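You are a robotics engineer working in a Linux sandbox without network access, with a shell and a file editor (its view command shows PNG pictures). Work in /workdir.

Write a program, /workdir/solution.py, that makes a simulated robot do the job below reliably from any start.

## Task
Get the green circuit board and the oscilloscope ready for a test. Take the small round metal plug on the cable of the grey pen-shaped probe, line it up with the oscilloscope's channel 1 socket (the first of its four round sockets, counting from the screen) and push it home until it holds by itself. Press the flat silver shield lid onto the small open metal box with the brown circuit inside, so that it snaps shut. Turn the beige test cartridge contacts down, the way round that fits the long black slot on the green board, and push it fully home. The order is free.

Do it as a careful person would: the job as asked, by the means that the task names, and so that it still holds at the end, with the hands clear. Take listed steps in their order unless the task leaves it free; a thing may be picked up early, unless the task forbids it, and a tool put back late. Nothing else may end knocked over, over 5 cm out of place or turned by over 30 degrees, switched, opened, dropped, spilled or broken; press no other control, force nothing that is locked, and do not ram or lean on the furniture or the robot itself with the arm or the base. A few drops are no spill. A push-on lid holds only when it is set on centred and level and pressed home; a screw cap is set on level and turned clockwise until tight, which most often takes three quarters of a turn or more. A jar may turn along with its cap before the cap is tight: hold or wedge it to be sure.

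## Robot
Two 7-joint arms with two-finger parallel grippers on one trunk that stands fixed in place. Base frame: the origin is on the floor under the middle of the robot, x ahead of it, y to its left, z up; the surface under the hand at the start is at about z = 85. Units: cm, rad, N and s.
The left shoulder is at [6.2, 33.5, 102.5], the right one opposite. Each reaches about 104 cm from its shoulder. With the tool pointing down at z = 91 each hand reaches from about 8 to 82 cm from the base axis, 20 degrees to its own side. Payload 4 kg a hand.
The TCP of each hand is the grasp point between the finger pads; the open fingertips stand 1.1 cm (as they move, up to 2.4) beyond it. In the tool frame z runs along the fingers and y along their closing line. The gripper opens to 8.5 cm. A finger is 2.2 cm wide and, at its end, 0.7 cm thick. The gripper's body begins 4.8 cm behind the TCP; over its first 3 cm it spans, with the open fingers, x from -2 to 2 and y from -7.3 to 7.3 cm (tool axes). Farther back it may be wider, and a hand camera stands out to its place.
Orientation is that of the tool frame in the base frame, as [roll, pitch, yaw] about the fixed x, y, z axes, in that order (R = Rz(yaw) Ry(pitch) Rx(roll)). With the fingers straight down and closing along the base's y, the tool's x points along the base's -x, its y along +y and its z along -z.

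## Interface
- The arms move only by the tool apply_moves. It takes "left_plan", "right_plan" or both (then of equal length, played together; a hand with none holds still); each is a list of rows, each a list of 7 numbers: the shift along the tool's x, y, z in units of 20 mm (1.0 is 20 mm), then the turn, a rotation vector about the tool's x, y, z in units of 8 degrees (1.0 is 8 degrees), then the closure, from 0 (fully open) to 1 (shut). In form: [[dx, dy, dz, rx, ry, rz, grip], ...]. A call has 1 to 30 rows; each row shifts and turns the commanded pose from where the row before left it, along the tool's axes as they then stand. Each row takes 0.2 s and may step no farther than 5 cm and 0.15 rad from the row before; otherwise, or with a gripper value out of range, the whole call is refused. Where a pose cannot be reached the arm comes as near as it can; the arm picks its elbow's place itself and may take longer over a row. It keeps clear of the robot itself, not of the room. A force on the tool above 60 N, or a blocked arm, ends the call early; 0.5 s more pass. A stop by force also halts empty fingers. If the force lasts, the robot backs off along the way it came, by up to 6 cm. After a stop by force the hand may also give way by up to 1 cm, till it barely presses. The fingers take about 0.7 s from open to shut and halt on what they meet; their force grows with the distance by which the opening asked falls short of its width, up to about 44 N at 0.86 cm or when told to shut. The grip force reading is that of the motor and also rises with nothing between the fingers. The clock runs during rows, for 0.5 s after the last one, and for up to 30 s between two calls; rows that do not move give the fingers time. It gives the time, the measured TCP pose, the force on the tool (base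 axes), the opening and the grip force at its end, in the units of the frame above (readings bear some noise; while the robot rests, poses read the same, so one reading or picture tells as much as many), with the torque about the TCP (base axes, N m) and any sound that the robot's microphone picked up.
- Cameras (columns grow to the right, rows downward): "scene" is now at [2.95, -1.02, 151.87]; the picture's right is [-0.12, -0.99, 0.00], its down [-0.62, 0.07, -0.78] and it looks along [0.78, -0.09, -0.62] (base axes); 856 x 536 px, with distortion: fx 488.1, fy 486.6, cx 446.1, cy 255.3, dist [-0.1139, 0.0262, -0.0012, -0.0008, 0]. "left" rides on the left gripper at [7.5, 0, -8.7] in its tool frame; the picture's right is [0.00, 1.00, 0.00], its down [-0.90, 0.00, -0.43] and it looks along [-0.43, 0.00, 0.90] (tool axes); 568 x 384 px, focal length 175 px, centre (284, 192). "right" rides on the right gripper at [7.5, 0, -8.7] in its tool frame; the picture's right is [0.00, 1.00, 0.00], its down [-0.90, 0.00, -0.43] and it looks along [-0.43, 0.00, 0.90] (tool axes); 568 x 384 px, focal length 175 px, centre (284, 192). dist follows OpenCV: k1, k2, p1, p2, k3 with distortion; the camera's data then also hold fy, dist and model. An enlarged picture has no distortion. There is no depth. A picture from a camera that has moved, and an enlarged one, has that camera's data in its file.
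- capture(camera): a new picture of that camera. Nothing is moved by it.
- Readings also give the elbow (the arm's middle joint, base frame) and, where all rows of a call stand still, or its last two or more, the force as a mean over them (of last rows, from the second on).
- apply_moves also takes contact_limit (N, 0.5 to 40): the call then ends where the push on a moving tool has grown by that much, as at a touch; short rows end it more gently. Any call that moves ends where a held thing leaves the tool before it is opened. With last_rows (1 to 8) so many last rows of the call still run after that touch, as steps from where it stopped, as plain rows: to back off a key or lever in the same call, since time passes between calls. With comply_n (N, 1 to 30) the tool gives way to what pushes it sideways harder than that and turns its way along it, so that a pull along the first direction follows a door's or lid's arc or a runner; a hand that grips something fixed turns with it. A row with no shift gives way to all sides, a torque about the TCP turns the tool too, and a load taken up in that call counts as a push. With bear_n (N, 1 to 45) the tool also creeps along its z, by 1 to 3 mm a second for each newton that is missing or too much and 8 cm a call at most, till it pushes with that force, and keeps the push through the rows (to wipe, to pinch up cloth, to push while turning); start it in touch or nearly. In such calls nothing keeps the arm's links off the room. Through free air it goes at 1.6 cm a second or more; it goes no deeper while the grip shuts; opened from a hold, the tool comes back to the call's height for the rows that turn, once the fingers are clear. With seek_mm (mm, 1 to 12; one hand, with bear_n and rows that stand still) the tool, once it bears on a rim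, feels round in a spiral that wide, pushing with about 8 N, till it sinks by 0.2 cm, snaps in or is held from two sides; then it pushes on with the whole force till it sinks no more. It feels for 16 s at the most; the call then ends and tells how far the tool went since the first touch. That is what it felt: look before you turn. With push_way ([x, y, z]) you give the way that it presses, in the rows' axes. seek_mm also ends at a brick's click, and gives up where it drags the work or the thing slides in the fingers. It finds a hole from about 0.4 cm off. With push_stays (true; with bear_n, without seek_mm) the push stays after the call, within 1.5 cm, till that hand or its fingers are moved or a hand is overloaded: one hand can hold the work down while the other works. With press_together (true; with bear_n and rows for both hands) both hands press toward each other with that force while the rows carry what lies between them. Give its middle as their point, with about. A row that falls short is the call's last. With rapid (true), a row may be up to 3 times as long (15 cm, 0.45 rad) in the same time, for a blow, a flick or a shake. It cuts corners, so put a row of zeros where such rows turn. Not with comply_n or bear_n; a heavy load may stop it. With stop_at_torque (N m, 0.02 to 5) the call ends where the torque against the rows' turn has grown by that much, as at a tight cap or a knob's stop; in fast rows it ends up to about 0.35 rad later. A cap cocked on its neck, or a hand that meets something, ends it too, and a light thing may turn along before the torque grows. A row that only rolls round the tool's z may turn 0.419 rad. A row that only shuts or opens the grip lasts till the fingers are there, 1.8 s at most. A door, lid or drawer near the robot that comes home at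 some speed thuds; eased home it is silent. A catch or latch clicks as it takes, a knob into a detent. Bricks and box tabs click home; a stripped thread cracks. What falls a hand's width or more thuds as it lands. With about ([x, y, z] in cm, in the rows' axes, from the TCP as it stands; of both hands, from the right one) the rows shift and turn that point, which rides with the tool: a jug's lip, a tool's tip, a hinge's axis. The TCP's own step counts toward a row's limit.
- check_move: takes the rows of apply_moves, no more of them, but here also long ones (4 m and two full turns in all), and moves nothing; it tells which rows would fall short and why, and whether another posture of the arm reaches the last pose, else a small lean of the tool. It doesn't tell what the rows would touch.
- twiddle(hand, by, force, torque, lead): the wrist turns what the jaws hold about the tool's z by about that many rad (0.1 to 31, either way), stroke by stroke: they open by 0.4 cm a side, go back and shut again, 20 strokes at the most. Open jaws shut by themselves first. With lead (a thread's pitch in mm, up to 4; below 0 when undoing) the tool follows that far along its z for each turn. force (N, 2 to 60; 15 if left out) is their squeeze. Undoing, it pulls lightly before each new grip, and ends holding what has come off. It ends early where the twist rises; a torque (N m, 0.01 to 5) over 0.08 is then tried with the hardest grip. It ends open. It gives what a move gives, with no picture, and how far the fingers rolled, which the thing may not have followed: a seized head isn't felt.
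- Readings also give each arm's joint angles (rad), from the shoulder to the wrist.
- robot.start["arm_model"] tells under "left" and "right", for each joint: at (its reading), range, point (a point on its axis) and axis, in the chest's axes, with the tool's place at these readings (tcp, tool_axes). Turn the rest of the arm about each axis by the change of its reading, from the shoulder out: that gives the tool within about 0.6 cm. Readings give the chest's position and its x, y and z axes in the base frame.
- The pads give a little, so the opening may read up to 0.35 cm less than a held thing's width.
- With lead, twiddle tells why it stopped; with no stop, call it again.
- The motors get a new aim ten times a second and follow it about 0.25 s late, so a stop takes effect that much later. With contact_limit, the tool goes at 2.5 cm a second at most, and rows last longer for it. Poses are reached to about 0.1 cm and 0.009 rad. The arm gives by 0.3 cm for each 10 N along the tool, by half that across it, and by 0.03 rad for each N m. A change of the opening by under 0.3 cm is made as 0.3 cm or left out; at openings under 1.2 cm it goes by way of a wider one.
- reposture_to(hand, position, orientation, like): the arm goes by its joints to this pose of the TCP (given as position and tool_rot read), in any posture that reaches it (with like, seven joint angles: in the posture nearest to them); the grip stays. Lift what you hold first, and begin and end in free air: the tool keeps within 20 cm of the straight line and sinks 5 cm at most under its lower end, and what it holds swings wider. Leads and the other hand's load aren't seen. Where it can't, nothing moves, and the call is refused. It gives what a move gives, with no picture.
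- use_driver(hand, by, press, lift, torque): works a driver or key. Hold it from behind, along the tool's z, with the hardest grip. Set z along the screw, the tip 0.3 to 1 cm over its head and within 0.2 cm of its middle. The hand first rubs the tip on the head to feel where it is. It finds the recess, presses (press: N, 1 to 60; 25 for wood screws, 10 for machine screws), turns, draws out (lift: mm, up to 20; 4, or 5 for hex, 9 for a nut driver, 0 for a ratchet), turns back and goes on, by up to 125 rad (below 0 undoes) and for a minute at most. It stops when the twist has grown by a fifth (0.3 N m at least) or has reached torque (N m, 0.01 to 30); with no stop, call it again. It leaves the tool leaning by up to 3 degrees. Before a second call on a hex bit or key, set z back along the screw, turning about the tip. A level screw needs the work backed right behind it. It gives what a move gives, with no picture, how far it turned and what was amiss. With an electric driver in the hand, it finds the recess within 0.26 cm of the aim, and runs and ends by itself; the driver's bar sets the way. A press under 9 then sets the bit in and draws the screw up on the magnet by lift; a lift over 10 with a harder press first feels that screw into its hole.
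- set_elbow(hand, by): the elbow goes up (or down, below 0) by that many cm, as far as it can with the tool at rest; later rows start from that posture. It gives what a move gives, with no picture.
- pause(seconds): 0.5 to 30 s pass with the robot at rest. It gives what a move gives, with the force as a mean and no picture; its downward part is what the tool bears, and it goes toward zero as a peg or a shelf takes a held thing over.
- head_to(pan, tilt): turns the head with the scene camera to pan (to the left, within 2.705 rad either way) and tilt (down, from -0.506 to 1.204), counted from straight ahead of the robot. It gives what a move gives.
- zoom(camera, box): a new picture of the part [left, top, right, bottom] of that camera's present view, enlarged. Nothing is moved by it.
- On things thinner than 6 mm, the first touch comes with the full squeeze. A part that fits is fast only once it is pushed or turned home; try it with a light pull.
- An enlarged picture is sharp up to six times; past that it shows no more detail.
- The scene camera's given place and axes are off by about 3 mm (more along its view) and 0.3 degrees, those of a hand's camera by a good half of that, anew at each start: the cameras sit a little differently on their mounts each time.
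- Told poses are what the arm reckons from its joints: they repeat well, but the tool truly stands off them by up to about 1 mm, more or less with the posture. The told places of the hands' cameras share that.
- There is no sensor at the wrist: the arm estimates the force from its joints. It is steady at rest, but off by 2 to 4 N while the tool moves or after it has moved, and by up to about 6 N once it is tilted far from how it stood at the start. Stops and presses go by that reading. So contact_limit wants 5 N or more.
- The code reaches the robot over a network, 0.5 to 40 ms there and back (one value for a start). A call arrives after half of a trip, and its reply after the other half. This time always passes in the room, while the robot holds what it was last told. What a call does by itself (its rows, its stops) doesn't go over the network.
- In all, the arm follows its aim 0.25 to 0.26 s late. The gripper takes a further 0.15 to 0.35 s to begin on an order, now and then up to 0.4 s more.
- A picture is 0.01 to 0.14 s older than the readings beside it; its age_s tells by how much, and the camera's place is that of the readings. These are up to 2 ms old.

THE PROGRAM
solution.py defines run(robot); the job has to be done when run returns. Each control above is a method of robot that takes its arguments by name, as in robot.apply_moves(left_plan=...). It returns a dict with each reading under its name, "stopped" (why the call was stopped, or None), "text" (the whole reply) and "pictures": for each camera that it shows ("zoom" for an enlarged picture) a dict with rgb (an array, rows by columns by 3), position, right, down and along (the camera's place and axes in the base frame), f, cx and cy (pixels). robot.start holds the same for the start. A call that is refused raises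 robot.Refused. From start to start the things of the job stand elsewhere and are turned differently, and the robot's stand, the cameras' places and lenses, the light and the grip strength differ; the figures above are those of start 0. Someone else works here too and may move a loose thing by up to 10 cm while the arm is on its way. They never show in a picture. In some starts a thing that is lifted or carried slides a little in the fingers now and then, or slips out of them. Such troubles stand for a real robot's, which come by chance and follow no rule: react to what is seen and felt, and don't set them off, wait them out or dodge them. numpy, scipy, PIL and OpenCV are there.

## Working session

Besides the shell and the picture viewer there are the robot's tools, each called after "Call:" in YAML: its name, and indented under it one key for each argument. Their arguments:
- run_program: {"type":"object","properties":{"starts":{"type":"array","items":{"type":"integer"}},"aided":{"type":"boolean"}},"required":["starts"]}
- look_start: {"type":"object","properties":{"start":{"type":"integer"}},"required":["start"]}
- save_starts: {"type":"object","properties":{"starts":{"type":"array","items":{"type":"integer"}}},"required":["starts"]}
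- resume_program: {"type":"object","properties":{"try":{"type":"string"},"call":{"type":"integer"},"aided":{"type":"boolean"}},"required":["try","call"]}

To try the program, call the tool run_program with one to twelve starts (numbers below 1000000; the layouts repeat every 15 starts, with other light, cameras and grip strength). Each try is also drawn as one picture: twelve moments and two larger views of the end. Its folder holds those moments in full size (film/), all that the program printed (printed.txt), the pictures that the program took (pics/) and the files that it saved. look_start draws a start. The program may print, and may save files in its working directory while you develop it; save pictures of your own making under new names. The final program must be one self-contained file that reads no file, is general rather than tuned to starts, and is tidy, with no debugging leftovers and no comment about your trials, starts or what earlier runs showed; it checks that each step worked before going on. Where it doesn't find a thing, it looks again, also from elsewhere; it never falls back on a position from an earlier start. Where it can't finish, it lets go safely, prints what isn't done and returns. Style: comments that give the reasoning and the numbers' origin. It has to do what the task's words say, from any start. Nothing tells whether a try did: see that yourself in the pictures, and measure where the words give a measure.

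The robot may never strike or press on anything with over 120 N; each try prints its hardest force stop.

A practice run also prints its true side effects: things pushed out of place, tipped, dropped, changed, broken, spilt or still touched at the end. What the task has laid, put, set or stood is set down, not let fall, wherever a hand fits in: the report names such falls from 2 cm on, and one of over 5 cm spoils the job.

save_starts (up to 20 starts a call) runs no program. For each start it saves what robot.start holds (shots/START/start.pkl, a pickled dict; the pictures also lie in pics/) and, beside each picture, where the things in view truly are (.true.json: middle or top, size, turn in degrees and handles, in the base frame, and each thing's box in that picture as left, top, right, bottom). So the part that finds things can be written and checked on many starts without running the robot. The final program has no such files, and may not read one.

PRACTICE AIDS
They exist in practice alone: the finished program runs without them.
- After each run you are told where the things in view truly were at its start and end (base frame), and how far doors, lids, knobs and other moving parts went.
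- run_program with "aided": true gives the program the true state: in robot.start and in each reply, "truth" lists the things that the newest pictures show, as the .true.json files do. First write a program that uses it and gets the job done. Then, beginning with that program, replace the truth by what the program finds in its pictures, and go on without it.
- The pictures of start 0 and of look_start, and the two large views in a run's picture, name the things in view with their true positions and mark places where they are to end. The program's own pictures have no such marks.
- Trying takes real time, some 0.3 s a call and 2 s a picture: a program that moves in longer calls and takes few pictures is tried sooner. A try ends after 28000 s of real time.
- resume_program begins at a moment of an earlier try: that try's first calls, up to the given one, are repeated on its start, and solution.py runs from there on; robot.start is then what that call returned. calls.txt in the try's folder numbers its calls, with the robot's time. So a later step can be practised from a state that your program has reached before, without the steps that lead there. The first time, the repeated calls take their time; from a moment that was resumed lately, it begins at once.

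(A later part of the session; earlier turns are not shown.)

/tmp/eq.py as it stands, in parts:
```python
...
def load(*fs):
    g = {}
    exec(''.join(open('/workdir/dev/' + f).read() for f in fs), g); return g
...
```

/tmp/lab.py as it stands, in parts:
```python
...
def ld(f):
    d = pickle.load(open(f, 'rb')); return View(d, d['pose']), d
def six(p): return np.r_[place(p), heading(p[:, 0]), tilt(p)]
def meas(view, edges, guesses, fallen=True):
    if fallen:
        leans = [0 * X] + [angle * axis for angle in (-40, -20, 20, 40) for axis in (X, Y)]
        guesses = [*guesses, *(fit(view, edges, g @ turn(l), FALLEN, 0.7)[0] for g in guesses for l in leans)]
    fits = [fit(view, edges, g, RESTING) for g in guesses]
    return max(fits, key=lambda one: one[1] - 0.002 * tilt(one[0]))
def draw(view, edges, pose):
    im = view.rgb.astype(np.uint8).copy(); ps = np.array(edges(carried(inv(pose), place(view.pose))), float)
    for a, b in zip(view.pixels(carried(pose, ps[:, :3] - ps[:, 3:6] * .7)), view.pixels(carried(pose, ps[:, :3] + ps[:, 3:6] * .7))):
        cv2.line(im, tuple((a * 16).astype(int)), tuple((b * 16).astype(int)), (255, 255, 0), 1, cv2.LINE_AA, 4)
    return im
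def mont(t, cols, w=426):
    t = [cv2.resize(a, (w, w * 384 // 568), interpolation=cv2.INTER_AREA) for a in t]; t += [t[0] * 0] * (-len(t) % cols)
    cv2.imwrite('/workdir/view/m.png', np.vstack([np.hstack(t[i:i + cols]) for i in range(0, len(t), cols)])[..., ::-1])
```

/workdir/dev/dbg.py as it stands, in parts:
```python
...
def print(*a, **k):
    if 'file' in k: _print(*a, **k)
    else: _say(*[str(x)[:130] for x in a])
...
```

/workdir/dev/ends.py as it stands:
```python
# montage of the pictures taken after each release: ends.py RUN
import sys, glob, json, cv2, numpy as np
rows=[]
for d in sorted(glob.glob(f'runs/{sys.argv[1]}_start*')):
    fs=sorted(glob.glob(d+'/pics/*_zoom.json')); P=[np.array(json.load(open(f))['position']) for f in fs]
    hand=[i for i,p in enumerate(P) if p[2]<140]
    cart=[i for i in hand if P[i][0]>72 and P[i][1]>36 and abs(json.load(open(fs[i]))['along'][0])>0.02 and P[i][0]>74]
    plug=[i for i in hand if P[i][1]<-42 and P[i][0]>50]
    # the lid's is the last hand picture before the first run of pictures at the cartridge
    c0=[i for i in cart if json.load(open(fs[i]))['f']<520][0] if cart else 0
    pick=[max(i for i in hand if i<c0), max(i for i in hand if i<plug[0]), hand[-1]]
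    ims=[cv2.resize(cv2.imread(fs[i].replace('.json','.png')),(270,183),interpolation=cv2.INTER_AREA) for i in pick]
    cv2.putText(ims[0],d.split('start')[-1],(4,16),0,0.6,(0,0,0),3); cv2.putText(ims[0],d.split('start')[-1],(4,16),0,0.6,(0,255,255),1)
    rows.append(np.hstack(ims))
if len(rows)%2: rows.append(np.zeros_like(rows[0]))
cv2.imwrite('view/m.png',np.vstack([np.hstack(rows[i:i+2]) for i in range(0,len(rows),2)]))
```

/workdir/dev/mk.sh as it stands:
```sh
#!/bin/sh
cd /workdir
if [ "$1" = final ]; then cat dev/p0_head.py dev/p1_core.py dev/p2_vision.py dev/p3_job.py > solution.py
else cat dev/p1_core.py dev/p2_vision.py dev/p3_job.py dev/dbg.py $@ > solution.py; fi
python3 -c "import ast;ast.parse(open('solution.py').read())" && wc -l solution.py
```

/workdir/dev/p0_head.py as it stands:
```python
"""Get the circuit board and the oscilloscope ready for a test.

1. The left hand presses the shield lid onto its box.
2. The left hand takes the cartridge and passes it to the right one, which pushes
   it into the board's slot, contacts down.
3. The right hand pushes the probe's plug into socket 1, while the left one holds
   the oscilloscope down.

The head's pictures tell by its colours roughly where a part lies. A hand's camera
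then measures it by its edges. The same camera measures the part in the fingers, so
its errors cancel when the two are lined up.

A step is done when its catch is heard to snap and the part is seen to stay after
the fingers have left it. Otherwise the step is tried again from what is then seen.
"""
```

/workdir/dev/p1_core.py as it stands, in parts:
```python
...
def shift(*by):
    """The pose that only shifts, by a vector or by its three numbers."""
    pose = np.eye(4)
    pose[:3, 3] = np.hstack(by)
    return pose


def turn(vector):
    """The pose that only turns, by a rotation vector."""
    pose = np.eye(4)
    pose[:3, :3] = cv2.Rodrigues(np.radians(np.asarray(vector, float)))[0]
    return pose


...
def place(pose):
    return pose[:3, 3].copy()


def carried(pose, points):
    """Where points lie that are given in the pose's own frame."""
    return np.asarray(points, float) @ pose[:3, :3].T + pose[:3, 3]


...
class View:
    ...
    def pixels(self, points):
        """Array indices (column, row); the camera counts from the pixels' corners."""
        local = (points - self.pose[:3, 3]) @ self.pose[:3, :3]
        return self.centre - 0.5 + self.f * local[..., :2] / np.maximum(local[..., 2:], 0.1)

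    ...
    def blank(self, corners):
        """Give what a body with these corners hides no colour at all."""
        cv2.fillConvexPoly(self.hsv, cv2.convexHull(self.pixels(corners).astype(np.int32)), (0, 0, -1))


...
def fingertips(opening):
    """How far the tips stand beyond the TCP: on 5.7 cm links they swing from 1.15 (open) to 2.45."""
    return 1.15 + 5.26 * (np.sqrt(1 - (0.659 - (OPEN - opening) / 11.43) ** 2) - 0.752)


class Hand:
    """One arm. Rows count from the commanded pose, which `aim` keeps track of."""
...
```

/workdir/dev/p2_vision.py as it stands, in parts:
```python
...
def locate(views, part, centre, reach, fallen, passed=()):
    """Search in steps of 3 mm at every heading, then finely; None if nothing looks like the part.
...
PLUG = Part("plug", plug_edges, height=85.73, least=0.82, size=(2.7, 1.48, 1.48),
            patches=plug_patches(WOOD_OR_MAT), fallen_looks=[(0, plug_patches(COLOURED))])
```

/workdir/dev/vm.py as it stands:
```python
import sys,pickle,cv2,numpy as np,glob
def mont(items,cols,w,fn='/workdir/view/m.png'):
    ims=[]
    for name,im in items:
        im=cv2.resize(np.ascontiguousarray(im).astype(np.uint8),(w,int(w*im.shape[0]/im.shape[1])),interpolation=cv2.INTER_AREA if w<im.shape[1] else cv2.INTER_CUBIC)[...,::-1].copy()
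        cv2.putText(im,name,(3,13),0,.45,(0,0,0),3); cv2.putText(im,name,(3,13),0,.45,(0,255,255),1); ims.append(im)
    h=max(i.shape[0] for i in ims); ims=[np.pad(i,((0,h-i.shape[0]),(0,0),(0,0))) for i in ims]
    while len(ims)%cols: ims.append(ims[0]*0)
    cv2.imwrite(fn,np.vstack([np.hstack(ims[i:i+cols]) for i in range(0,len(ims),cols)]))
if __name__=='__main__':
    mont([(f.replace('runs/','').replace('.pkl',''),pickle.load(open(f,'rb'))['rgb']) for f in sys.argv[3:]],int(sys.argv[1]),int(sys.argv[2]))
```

View /workdir/view/m.png

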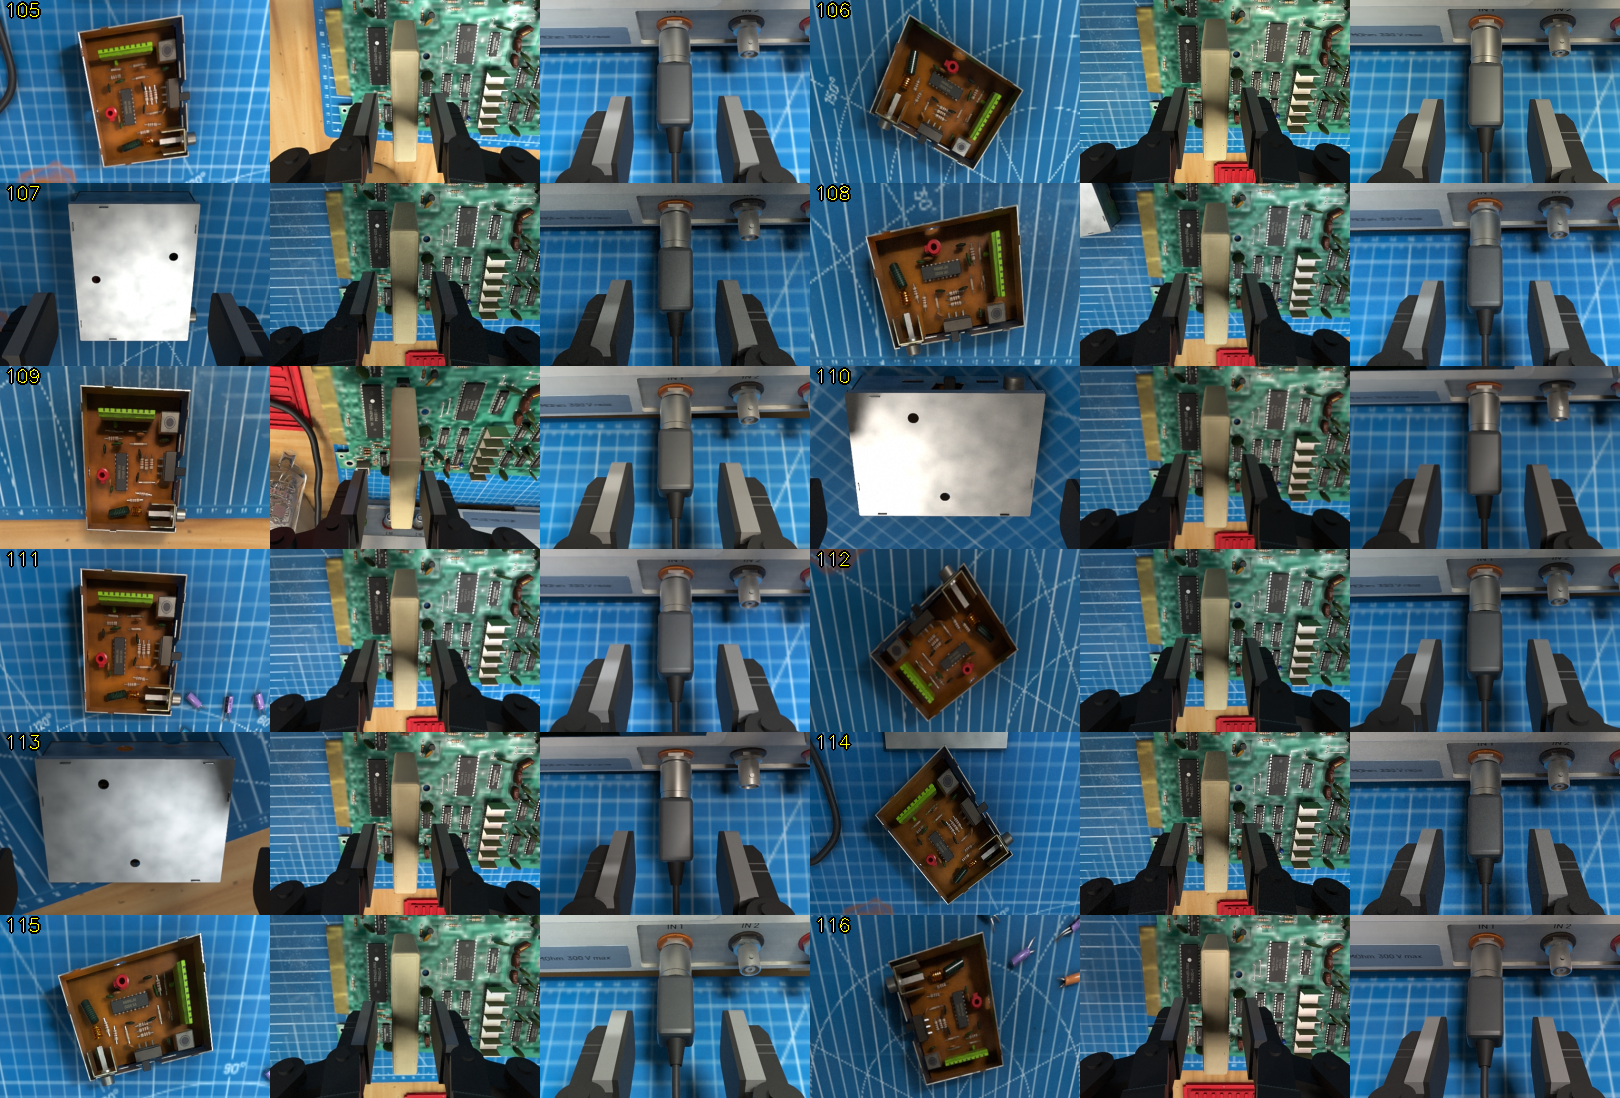

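```bash
cd /workdir; python3 - <<'E'
import glob, json, numpy as np
for d in ['runs/033_start105','runs/033_start116']:
    for f in sorted(glob.glob(d+'/pics/*_zoom.json'))[9:26]:
        j=json.load(open(f)); print(f[-13:], np.round(j['position'],1), np.round(j['along'],2), round(j['f']))
E
```

```text
028_zoom.json [ 64.8  37.3 103.2] [-0.43 -0.   -0.9 ] 213
029_zoom.json [ 64.7  37.3 103.2] [-0.43 -0.   -0.9 ] 533
033_zoom.json [ 77.7  37.4 103.7] [-0.43 -0.   -0.9 ] 274
034_zoom.json [ 77.7  37.4 103.7] [-0.43 -0.   -0.9 ] 933
037_zoom.json [80.  37.4 99. ] [-0.43 -0.   -0.9 ] 864
046_zoom.json [65.3 29.9 99.4] [-0.06  0.43 -0.9 ] 808
047_zoom.json [65.3 29.9 99.4] [-0.06  0.43 -0.9 ] 629
058_zoom.json [ 65.2  29.9 100.2] [-0.05  0.42 -0.91] 763
065_zoom.json [ 82.6  49.  104.2] [ 0.13 -0.01 -0.99] 275
066_zoom.json [ 82.6  49.  104.2] [ 0.13 -0.01 -0.99] 879
069_zoom.json [ 86.9  48.9 101.4] [ 0.13  0.   -0.99] 736
079_zoom.json [ 84.7  46.9 102.5] [ 0.13  0.   -0.99] 534
087_zoom.json [ 42.3  17.2 104.6] [-0.17 -0.6  -0.78] 534
090_zoom.json [ 42.2   9.3 104.3] [-0.17 -0.6  -0.78] 537
102_zoom.json [ 51.3   4.7 104.5] [ 0.03 -0.43 -0.9 ] 245
103_zoom.json [ 51.3   4.7 104.5] [ 0.03 -0.43 -0.9 ] 790
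105_zoom.json [ 50.8  10.2 103.8] [ 0.04 -0.43 -0.9 ] 414
027_zoom.json [ 52.2  29.2 103.1] [-0.43  0.   -0.9 ] 471
033_zoom.json [ 77.   42.2 103.4] [-0.43 -0.   -0.9 ] 267
034_zoom.json [ 77.   42.2 103.5] [-0.43 -0.   -0.9 ] 884
037_zoom.json [80.  42.4 98.9] [-0.43 -0.   -0.9 ] 842
047_zoom.json [50.5 36.6 99.7] [ 0.1  -0.41 -0.91] 800
048_zoom.json [50.5 36.6 99.7] [ 0.1  -0.41 -0.91] 616
059_zoom.json [ 50.6  36.5 100.3] [ 0.1  -0.41 -0.91] 755
066_zoom.json [ 81.8  53.6 104.2] [ 0.13  0.   -0.99] 272
067_zoom.json [ 81.8  53.6 104.2] [ 0.13  0.   -0.99] 895
070_zoom.json [ 87.1  53.9 101.6] [ 0.13  0.   -0.99] 715
080_zoom.json [ 85.   51.9 102.6] [ 0.13 -0.   -0.99] 517
088_zoom.json [ 42.2  17.2 104.3] [-0.17 -0.59 -0.79] 520
091_zoom.json [ 42.3   9.3 104.4] [-0.17 -0.6  -0.78] 520
104_zoom.json [ 62.5   8.2 105.5] [ 0.01 -0.3  -0.96] 261
105_zoom.json [ 62.5   8.1 105.5] [ 0.01 -0.29 -0.96] 857
107_zoom.json [ 63.2  14.  104.6] [ 0.   -0.29 -0.96] 415
126_zoom.json [ 63.2  13.6 104.4] [ 0.01 -0.29 -0.96] 509
```

```bash
cd /workdir; python3 - <<'E'
s=open('dev/ends.py').read()
s=s.replace("abs(json.load(open(fs[i]))['along'][0])>0.02 and P[i][0]>74]","0.05<json.load(open(fs[i]))['along'][0]<0.25 and json.load(open(fs[i]))['along'][2]<-0.96]")
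open('dev/ends.py','w').write(s)
E
python3 dev/ends.py 033
```

```text
(no output)
```

View /workdir/view/m.png

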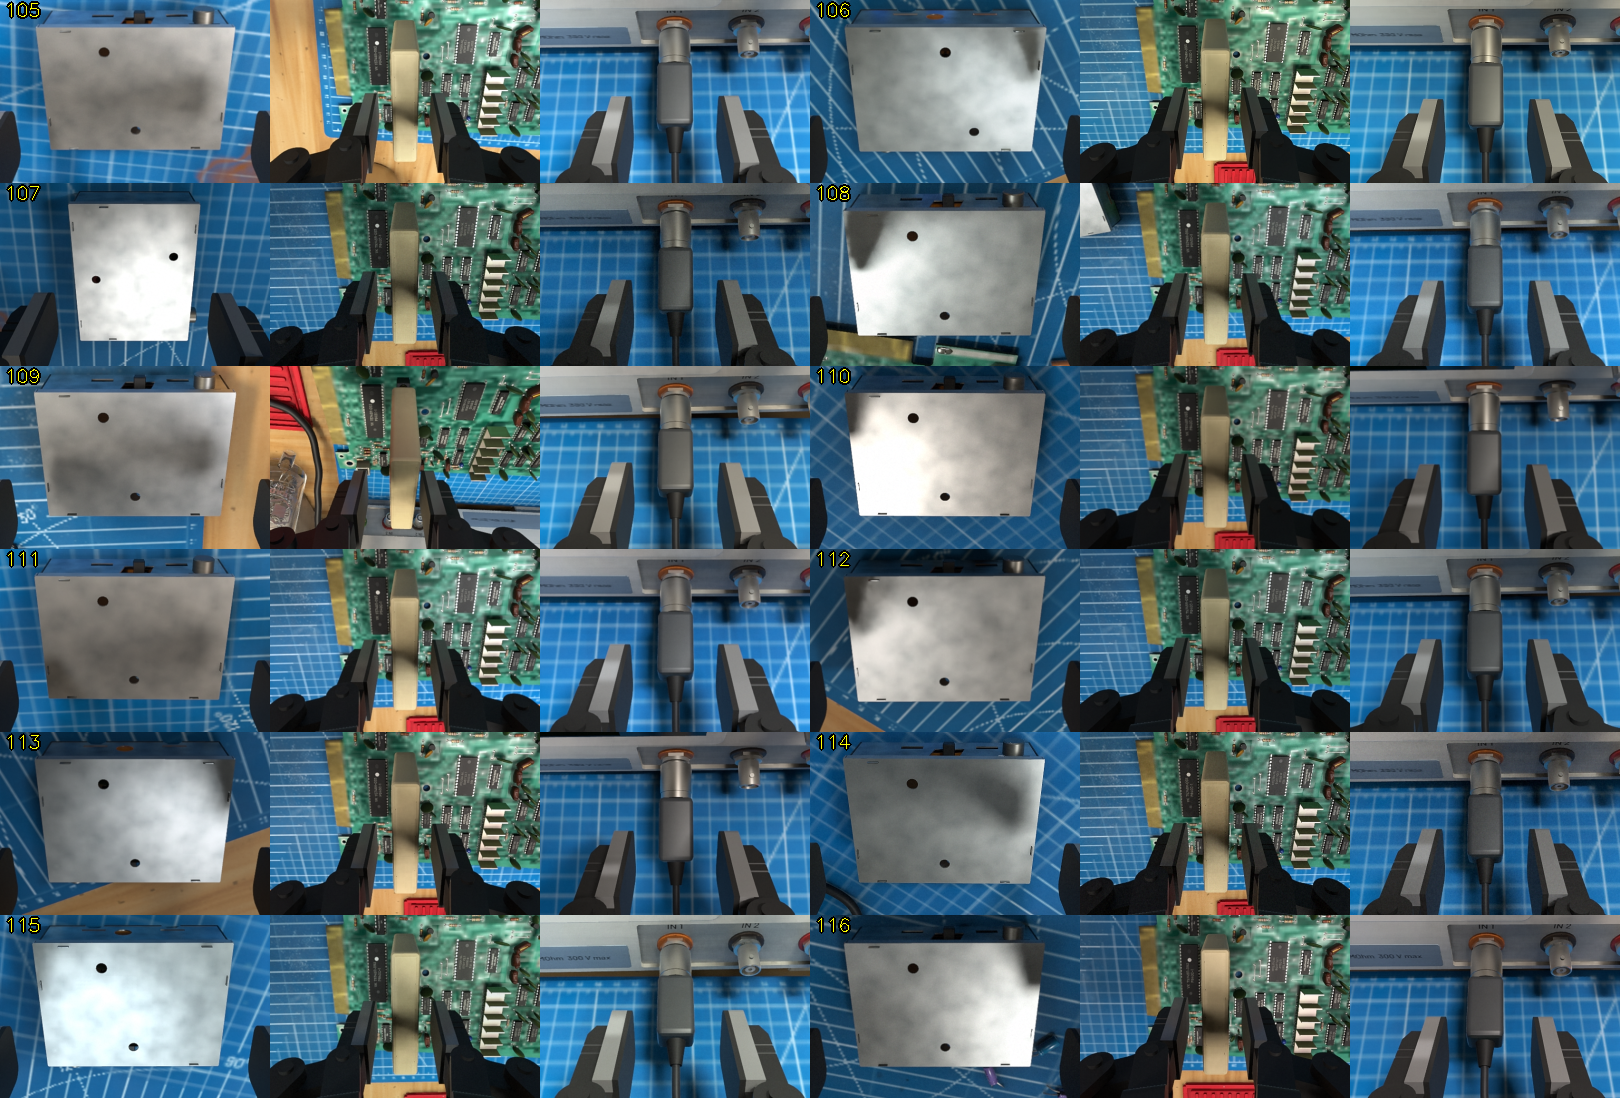

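```bash
cd /workdir; cat /tmp/lab.py 2>/dev/null || echo nolab; cat dev/dbg.py; ls runs/032_start71 | head -40; sed -n 1,60p runs/032_start71/log.txt | cut -c1-200
```

```text
import pickle, glob, numpy as np, cv2
exec(''.join(open('/workdir/dev/' + f).read() for f in ('p1_core.py', 'p2_vision.py', 'p3_job.py')))
np.set_printoptions(precision=2, suppress=True, linewidth=200)
def ld(f):
    d = pickle.load(open(f, 'rb')); return View(d, d['pose']), d
def six(p): return np.r_[place(p), heading(p[:, 0]), tilt(p)]
def meas(view, edges, guesses, fallen=True):
    if fallen:
        leans = [0 * X] + [angle * axis for angle in (-40, -20, 20, 40) for axis in (X, Y)]
        guesses = [*guesses, *(fit(view, edges, g @ turn(l), FALLEN, 0.7)[0] for g in guesses for l in leans)]
    fits = [fit(view, edges, g, RESTING) for g in guesses]
    return max(fits, key=lambda one: one[1] - 0.002 * tilt(one[0]))
def draw(view, edges, pose):
    im = view.rgb.astype(np.uint8).copy(); ps = np.array(edges(carried(inv(pose), place(view.pose))), float)
    for a, b in zip(view.pixels(carried(pose, ps[:, :3] - ps[:, 3:6] * .7)), view.pixels(carried(pose, ps[:, :3] + ps[:, 3:6] * .7))):
        cv2.line(im, tuple((a * 16).astype(int)), tuple((b * 16).astype(int)), (255, 255, 0), 1, cv2.LINE_AA, 4)
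    return im
def mont(t, cols, w=426):
    t = [cv2.resize(a, (w, w * 384 // 568), interpolation=cv2.INTER_AREA) for a in t]; t += [t[0] * 0] * (-len(t) % cols)
    cv2.imwrite('/workdir/view/m.png', np.vstack([np.hstack(t[i:i + cols]) for i in range(0, len(t), cols)])[..., ::-1])

# ------------------------------------------------------------ development only
import pickle as _pk, traceback as _tb
np.set_printoptions(precision=2, suppress=True, linewidth=200)
_S = dict(n=0, rig=None, calls=0, fits=[], log=open('log.txt', 'w'))
def _six(p): return np.r_[place(p), turn_between(np.eye(4), p)]
def _p(*a, loud=False):
    t = '%5.1f' % (_S['rig'].readings['time'] if _S['rig'] else 0)
    print(t, *a, file=_S['log'], flush=True)
    if loud: _print(t, *a)
_print = print
def _say(*a): _p('#%d' % _S['calls'], *a, loud=True)
_call = Rig.call
def call(self, control, **a):
    _S['rig'] = self; _S['calls'] += 1
    r = _call(self, control, **a)
    for h in ('left', 'right'):
        q = np.degrees(r[h + '_joint angles'])
        if abs(q[2]) > abs(_S.setdefault(h, (0, np.zeros(7)))[1][2]): _S[h] = (_S['calls'], q)
    extra = [l[:150] for l in r['text'].split('\n') if any(k in l for k in ('heard', 'reach', 'short', 'seek', 'sank', 'felt', 'slid')) and not l.startswith('stopped')]
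    if r['stopped'] or extra: _p('  call', _S['calls'], 'STOP' if r['stopped'] else '', (r['stopped'] or '')[:90], extra)
    return r
Rig.call = call
_zoom = Rig.zoom
def zoom(self, *a):
    _S['calls'] += 1
    return _zoom(self, *a)
Rig.zoom = zoom
_look = Hand.look
def look(self, points, margin):
    v = _look(self, points, margin); _S['n'] += 1; v.n = _S['n']; v.tcp = self.pose; v.hand = self.name; _S['fits'] = []; _S['view'] = v
    return v
Hand.look = look
def _keep(tag, **more):
    v = _S['view']
    _pk.dump(dict(rgb=v.rgb.astype(np.uint8), f=v.f, cx=v.centre[0], cy=v.centre[1], pose=v.pose, tcp=v.tcp, hand=v.hand, fits=_S['fits'], **more), open(f'v_{v.n:02d}_{tag}.pkl', 'wb'))
_fit = fit
def fit(view, outline, guess, slack, reach=0.3, frame=None):
    p, q = _fit(view, outline, guess, slack, reach, frame); _S['fits'].append((guess, p, q)); return p, q
_search = search
def search(*a):
    r = _search(*a); _S['scores'].append(r[1]); return r
_locate = locate
def locate(views, part, centre, reach, fallen, passed=()):
    _S['scores'] = []
    p = _locate(views, part, centre, reach, fallen, passed)
    _p('locate', part.name, 'head' if len(views) != 1 else f'v{views[0].n}', None if p is None else np.r_[place(p), heading(p[:, 0]), p[2, 2]], np.array(_S['scores'][1::2]))
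    if len(views) == 1: _keep('wide_' + part.name, centre=centre)
    return p
def _wrap(cls, name):
    old = getattr(cls, name)
    if isinstance(cls.__dict__[name], staticmethod): old = (lambda g: lambda self, *a, **k: g(*a, **k))(old)
    def deco(f):
        setattr(cls, name, lambda self, *a, **k: f(old, self, *a, **k))
    return deco
@_wrap(Job, 'measure')
def _(old, self, hand, part, guess, *a):
    p = old(self, hand, part, guess, *a); _keep('at_' + part.name, result=p)
    _p('measure', part.name, f"v{_S['n']}", None if p is None else np.r_[place(p), heading(p[:, 0]), tilt(p)], 'match', np.array(sorted(f[2] for f in _S['fits'])[::-1])[:4])
    return p
@_wrap(Job, 'check_grip')
def _(old, self, hand):
    was = hand.grip
    try: old(self, hand)
    finally:
        _keep('held_' + hand.load.name + '_' + hand.name, old=was, grip=hand.grip)
        d = hand.grip @ inv(was); m = place(hand.grip) - place(was)
        _p('SLID' if norm(m) > .22 else 'grip', hand.name, hand.load.name, f"v{_S['n']}", m, turn_between(np.eye(4), d), 'match %.2f' % max(f[2] for f in _S['fits']), len(_S['fits']), 'open', hand.reading('opening'))
def _off(push):
    hand = push.hand; tip = {CARTRIDGE: CARD_TIP, PLUG: PLUG_TIP}.get(hand.load, np.eye(4))
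    return _six(inv(push.target @ tip) @ hand.pose @ hand.grip @ tip)
@_wrap(Push, '__init__')
def _(old, self, hand, *a):
    old(self, hand, *a); _S['push'] = self
    _p('lined up', hand.load.name, 'call', _S['calls'], _off(self), 'twist %.0f strain %.2f lean %.0f q7 %.0f' % (hand.swing_and_yaw(hand.pose)[2], hand.strain(hand.pose), norm(hand.swing_and_yaw(hand.pose)[0]), np.degrees(hand.reading('joint angles')[6])))
@_wrap(Hand, 'push_to')
def _(old, self, goal, step=.2, **o):
    r = old(self, goal, step, **o); push = _S.get('push')
    if push and push.hand is self and self.load: _p('   push d %.2f' % push.depth, _off(push), 'F', self.force - push.unloaded, 'left F', self.rig.left.force if self.load is PLUG else '')
    return r
@_wrap(Push, 'seek')
def _(old, self):
    _p('SEEK', self.hand.load.name); old(self); _p('   sought d %.2f' % self.depth, _off(self))
@_wrap(Push, 'finish')
def _(old, self):
    try: old(self)
    finally: _S['push'] = None
@_wrap(Job, 'clear_socket')
def _(old, self, socket):
    a = self.right.pose; f = self.right.force; old(self, socket); _p('board slid', place(self.right.pose) - place(a), self.right.force - f)
@_wrap(Job, 'unfold')
def _(old, self, hand):
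    q = np.degrees(hand.reading('joint angles')).round(); t = self.rig.readings['time']; old(self, hand)
    _p('unfold', hand.name, q, np.degrees(hand.reading('joint angles')).round(), '%.1f s' % (self.rig.readings['time'] - t))
@_wrap(Job, 'lay_down')
def _(old, self, hand):
    _p('LAY DOWN', hand.load.name); old(self, hand)
@_wrap(Job, 'let_go')
def _(old, self, hand):
    name = hand.load.name; n = _S['n']
    try: old(self, hand)
    finally:
        if _S['n'] > n and _S['fits']:
            _keep('done_' + name); g, p, q = max(_S['fits'], key=lambda f: f[2])
            _p('DONE', name, 'call', _S['calls'], 'by sight moved', _six(inv(g) @ p), 'match %.2f' % q, 'at', place(p))
@_wrap(Job, 'box_under_lid')
def _(old, self, box):
    p = old(self, box); _keep('rim_box', result=p); g, b, q = _S['fits'][-1]
    _p('rim', f"v{_S['n']}", 'OK' if p is not None else 'GONE', _six(inv(box) @ b), np.array([f[2] for f in _S['fits']]))
    return p
@_wrap(Job, 'calibrate')
def _(old, self, hand):
    old(self, hand); _keep('fingers_' + hand.name); _p('camera', hand.name, place(hand.camera) - place(HAND_CAMERA), 'match %.2f' % _S['fits'][-1][2])
@_wrap(Job, 'seize')
def _(old, self, hand, part, pose, *a):
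    try: old(self, hand, part, pose, *a)
    finally: _p('seize', part.name, 'call', _S['calls'], 'opening', hand.reading('opening'), 'grip', hand.reading('grip_force'), 'F', hand.force, 'tcp z %.2f' % hand.pose[2, 3], 'in tool', place(inv(hand.pose) @ pose))
def print(*a, **k):
    if 'file' in k: _print(*a, **k)
    else: _say(*[str(x)[:130] for x in a])
_run = run
def run(robot):
    try: _run(robot)
    except Exception: _print(_tb.format_exc()); _p(_tb.format_exc())
    for h in ('left', 'right'): _p('most turned shoulder', h, _S[h][0], _S[h][1].round())
calls.txt
film
film.png
log.txt
pics
printed.txt
solution.py
v_01_fingers_left.pkl
v_03_fingers_right.pkl
v_04_wide_plug.pkl
v_05_at_plug.pkl
v_06_at_plug.pkl
v_07_held_plug_right.pkl
v_08_wide_plug.pkl
v_09_wide_plug.pkl
v_10_wide_plug.pkl
v_11_wide_plug.pkl
v_12_wide_plug.pkl
v_13_wide_plug.pkl
  5.8 camera left [ 0.02 -0.04  0.07] match 1.00
 15.4 camera right [ 0.04 -0.29 -0.11] match 0.98
 27.4 locate socket head [90.3  10.9  88.25  0.    1.  ] [0.8]
 31.2 locate plug head [ 70.8  -49.    85.73   2.     1.  ] [0.99]
 36.4 unfold right [ 10. -13.  44.  96.   9.  83.   4.] [-0. 20.  1. 71. -0. 88.  1.] 5.2 s
 42.0 locate plug v4 [ 70.4  -49.    85.73   2.     1.  ] [0.97]
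 42.0 measure plug v5 [ 70.46 -49.01  85.79   0.02   0.  ] match [0.73]
 44.9 measure plug v6 [ 70.57 -48.98  85.69  -0.11   0.  ] match [0.91]
 49.9   call 32 STOP stopped in row 7 (right hand): the force on the tool changed by as much as was asked; the  []
 52.1 seize plug call 34 opening 1.48 grip 30.2 F [ 0.  -0.6  1.8] tcp z 87.24 in tool [-0.71 -0.01  1.89]
 53.3 grip right plug v7 [-0.   -0.    0.01] [ 0.05  0.32 -0.03] match 0.94 4 open 1.48
 58.0 #38 STAGED DROP ('plug', 2) [ 55.11 -15.08  96.99]
 59.1   call 39   ['heard: thud']
 60.2 #40 Trouble: staged drop.
 67.8 locate plug v8 [ 45.3  -11.48  85.73 -14.     1.  ] [0.86 0.84 0.83]
 70.0 locate plug v9 [ 37.9   -5.28  85.73 -12.     1.  ] [0.85 0.85 0.84]
 72.4 locate plug v10 [ 27.3  -11.18  85.73  30.     1.  ] [0.93 0.92 0.91]
 75.1 locate plug v11 [ 17.7  -10.58  86.83   0.     1.  ] [0.84 0.85 0.85]
 78.0 locate plug v12 None [0.28 0.32 0.36]
 92.2 locate plug head [  74.5     2.62   87.93 -156.      1.  ] [0.74 0.74 0.78]
101.8 locate plug v13 [65.    3.42 85.73 86.    1.  ] [0.83 0.79 0.76]
101.8 #71 Trouble: the plug cannot be made out.
108.6   call 75   ['right hand out of reach, approached as far as the arm can: row 4 (row 4: joint 7 at its end (1 is at the shoulder); short by 1.0 cm and 0.122 rad)']
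108.6 #75 Trouble: the right hand cannot reach [65.  1. 96.].
110.5   call 77   ['right hand out of reach, approached as far as the arm can: row 1 (row 1: joint 7 at its end (1 is at the shoulder); short by 0.4 cm and 0.0 rad)']
112.4   call 79   ['right hand out of reach, approached as far as the arm can: row 1 (row 1: joint 7 at its end (1 is at the shoulder); short by 1.0 cm and 0.122 rad)']
112.4 #79 Trouble: the right hand cannot reach [65.  1. 96.].
114.2   call 81   ['right hand out of reach, approached as far as the arm can: row 1 (row 1: joint 7 at its end (1 is at the shoulder); short by 0.4 cm and 0.0 rad)']
116.0   call 83   ['right hand out of reach, approached as far as the arm can: row 1 (row 1: joint 7 at its end (1 is at the shoulder); short by 1.1 cm and 0.122 rad)']
116.0 #83 Trouble: the right hand cannot reach [65.  1. 96.].
117.8   call 85   ['right hand out of reach, approached as far as the arm can: row 1 (row 1: joint 7 at its end (1 is at the shoulder); short by 0.5 cm and 0.0 rad)']
119.6   call 87   ['right hand out of reach, approached as far as the arm can: row 1 (row 1: joint 7 at its end (1 is at the shoulder); short by 1.2 cm and 0.122 rad)']
119.6 #87 Trouble: the right hand cannot reach [65.  1. 96.].
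121.6   call 89   ['right hand out of reach, approached as far as the arm can: row 1 (row 1: joint 7 at its end (1 is at the shoulder); short by 0.5 cm and 0.0 rad)']
123.4   call 91   ['right hand out of reach, approached as far as the arm can: row 1 (row 1: joint 7 at its end (1 is at the shoulder); short by 1.3 cm and 0.122 rad)']
123.4 #91 Trouble: the right hand cannot reach [65.  1. 96.].
125.3   call 93   ['right hand out of reach, approached as far as the arm can: row 1 (row 1: joint 7 at its end (1 is at the shoulder); short by 0.5 cm and 0.0 rad)']
127.1   call 95   ['right hand out of reach, approached as far as the arm can: row 1 (row 1: joint 7 at its end (1 is at the shoulder); short by 1.4 cm and 0.122 rad)']
127.1 #95 Trouble: the right hand cannot reach [65.  1. 96.].
128.5   call 97   ['right hand out of reach, approached as far as the arm can: row 1 (row 1: joint 7 at its end (1 is at the shoulder); short by 1.4 cm and 0.122 rad)']
128.5 #97 Trouble: the right hand cannot reach [65.  1. 96.].
129.9   call 99   ['right hand out of reach, approached as far as the arm can: row 1 (row 1: joint 7 at its end (1 is at the shoulder); short by 1.4 cm and 0.122 rad)']
129.9 #99 Trouble: the right hand cannot reach [65.  1. 96.].
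131.4   call 101   ['right hand out of reach, approached as far as the arm can: row 1 (row 1: joint 7 at its end (1 is at the shoulder); short by 1.3 cm and 0.122 rad)']
131.4 #101 Trouble: the right hand cannot reach [65.  1. 96.].
133.2   call 103   ['right hand out of reach, approached as far as the arm can: row 1 (row 1: joint 7 at its end (1 is at the shoulder); short by 0.5 cm and 0.0 rad)']
135.0   call 105   ['right hand out of reach, approached as far as the arm can: row 1 (row 1: joint 7 at its end (1 is at the shoulder); short by 1.4 cm and 0.122 rad)']
135.0 #105 Trouble: the right hand cannot reach [65.  1. 96.].
135.0 #105 result False
139.4 most turned shoulder left 3 [ 19. -16.  48.  96.  12.  84.  -0.]
139.4 most turned shoulder right 57 [-109.   43. -128.   94. -137. -104.  139.]
```

```bash
cd /workdir; cp /tmp/lab.py dev/lab8.py; cat > /tmp/t1.py <<'E'
exec(open('/tmp/lab.py').read())
t=[]
for f in ['runs/032_start71/v_08_wide_plug.pkl']:
    v,d=ld(f)
    h=Hand.__new__(Hand)
    op=4.4
    ends = ((1.2, op / 2, op / 2 + 0.9, fingertips(op)), (2, op / 2, 7.3, -4.8))
    for side in (1, -1):
        v.blank(carried(d['tcp'], [(x, side * y, z) for half, inner, outer, z in ends for x in (-half, half) for y in (inner, outer)]))
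    p=locate([v],PLUG,d['centre'],(11,11),True); print(six(p))
    for g in (p, p@shift(2.2,0,0)@turn(180*Z), p@shift(1.6,0,0)@turn(180*Z)):
        q,m=meas(v,plug_edges,[g]); print(six(g),six(q),m)
        im=draw(v,plug_edges,q); c=v.pixels(place(p)).astype(int); t.append(cv2.resize(im[max(c[1]-48,0):c[1]+48,max(c[0]-71,0):c[0]+71],(568,384),interpolation=cv2.INTER_CUBIC))
    t.append(v.rgb.astype(np.uint8))
mont(t,2,568)
E
python3 /tmp/t1.py
```

```text
[  57.9   -15.18   85.73 -126.      0.  ]
[  57.9   -15.18   85.73 -126.      0.  ] [  59.46  -14.96   92.41 -140.98   55.11] 0.3939393939393939
[ 56.61 -16.96  85.73  54.     0.  ] [ 58.65 -15.69  92.18 101.09  88.39] 0.5757575757575758
[ 56.96 -16.47  85.73  54.     0.  ] [ 57.44 -16.15  87.01  38.29  21.19] 0.48484848484848486
```

View /workdir/view/m.png

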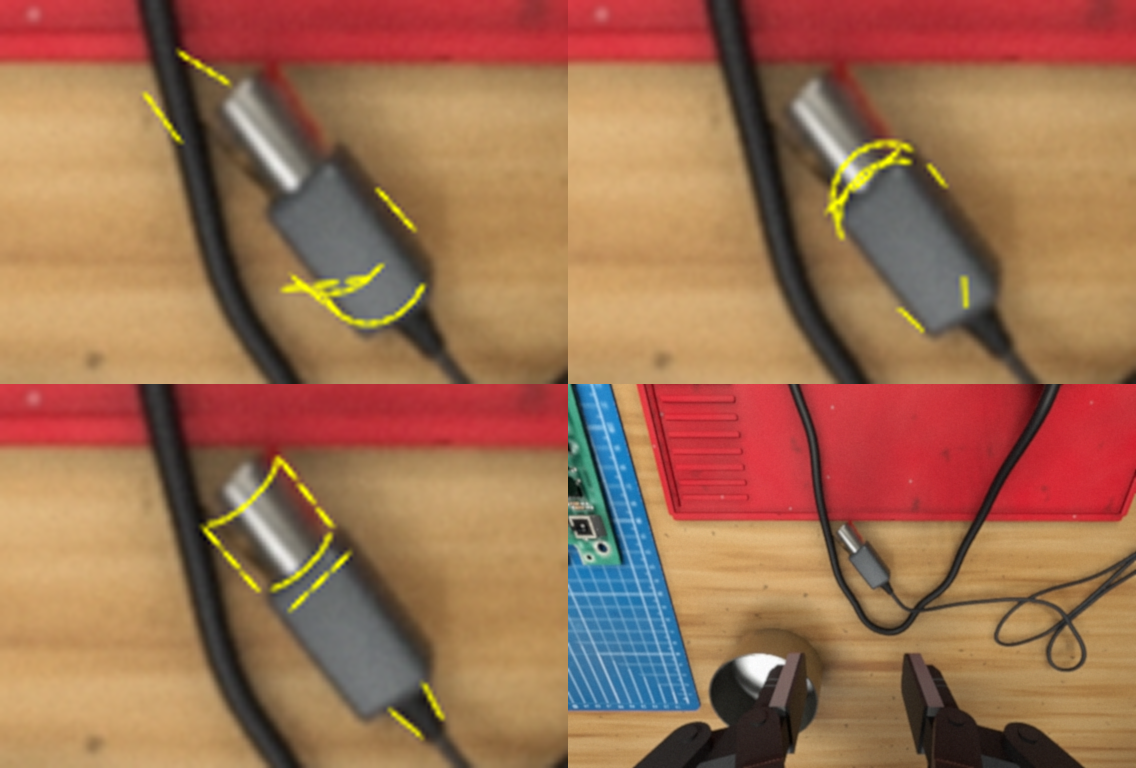

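```bash
cd /workdir; cp solution.py dev/final_v9.py; sh dev/mk.sh dev/inj5.py
```

```text
1550 solution.py
```

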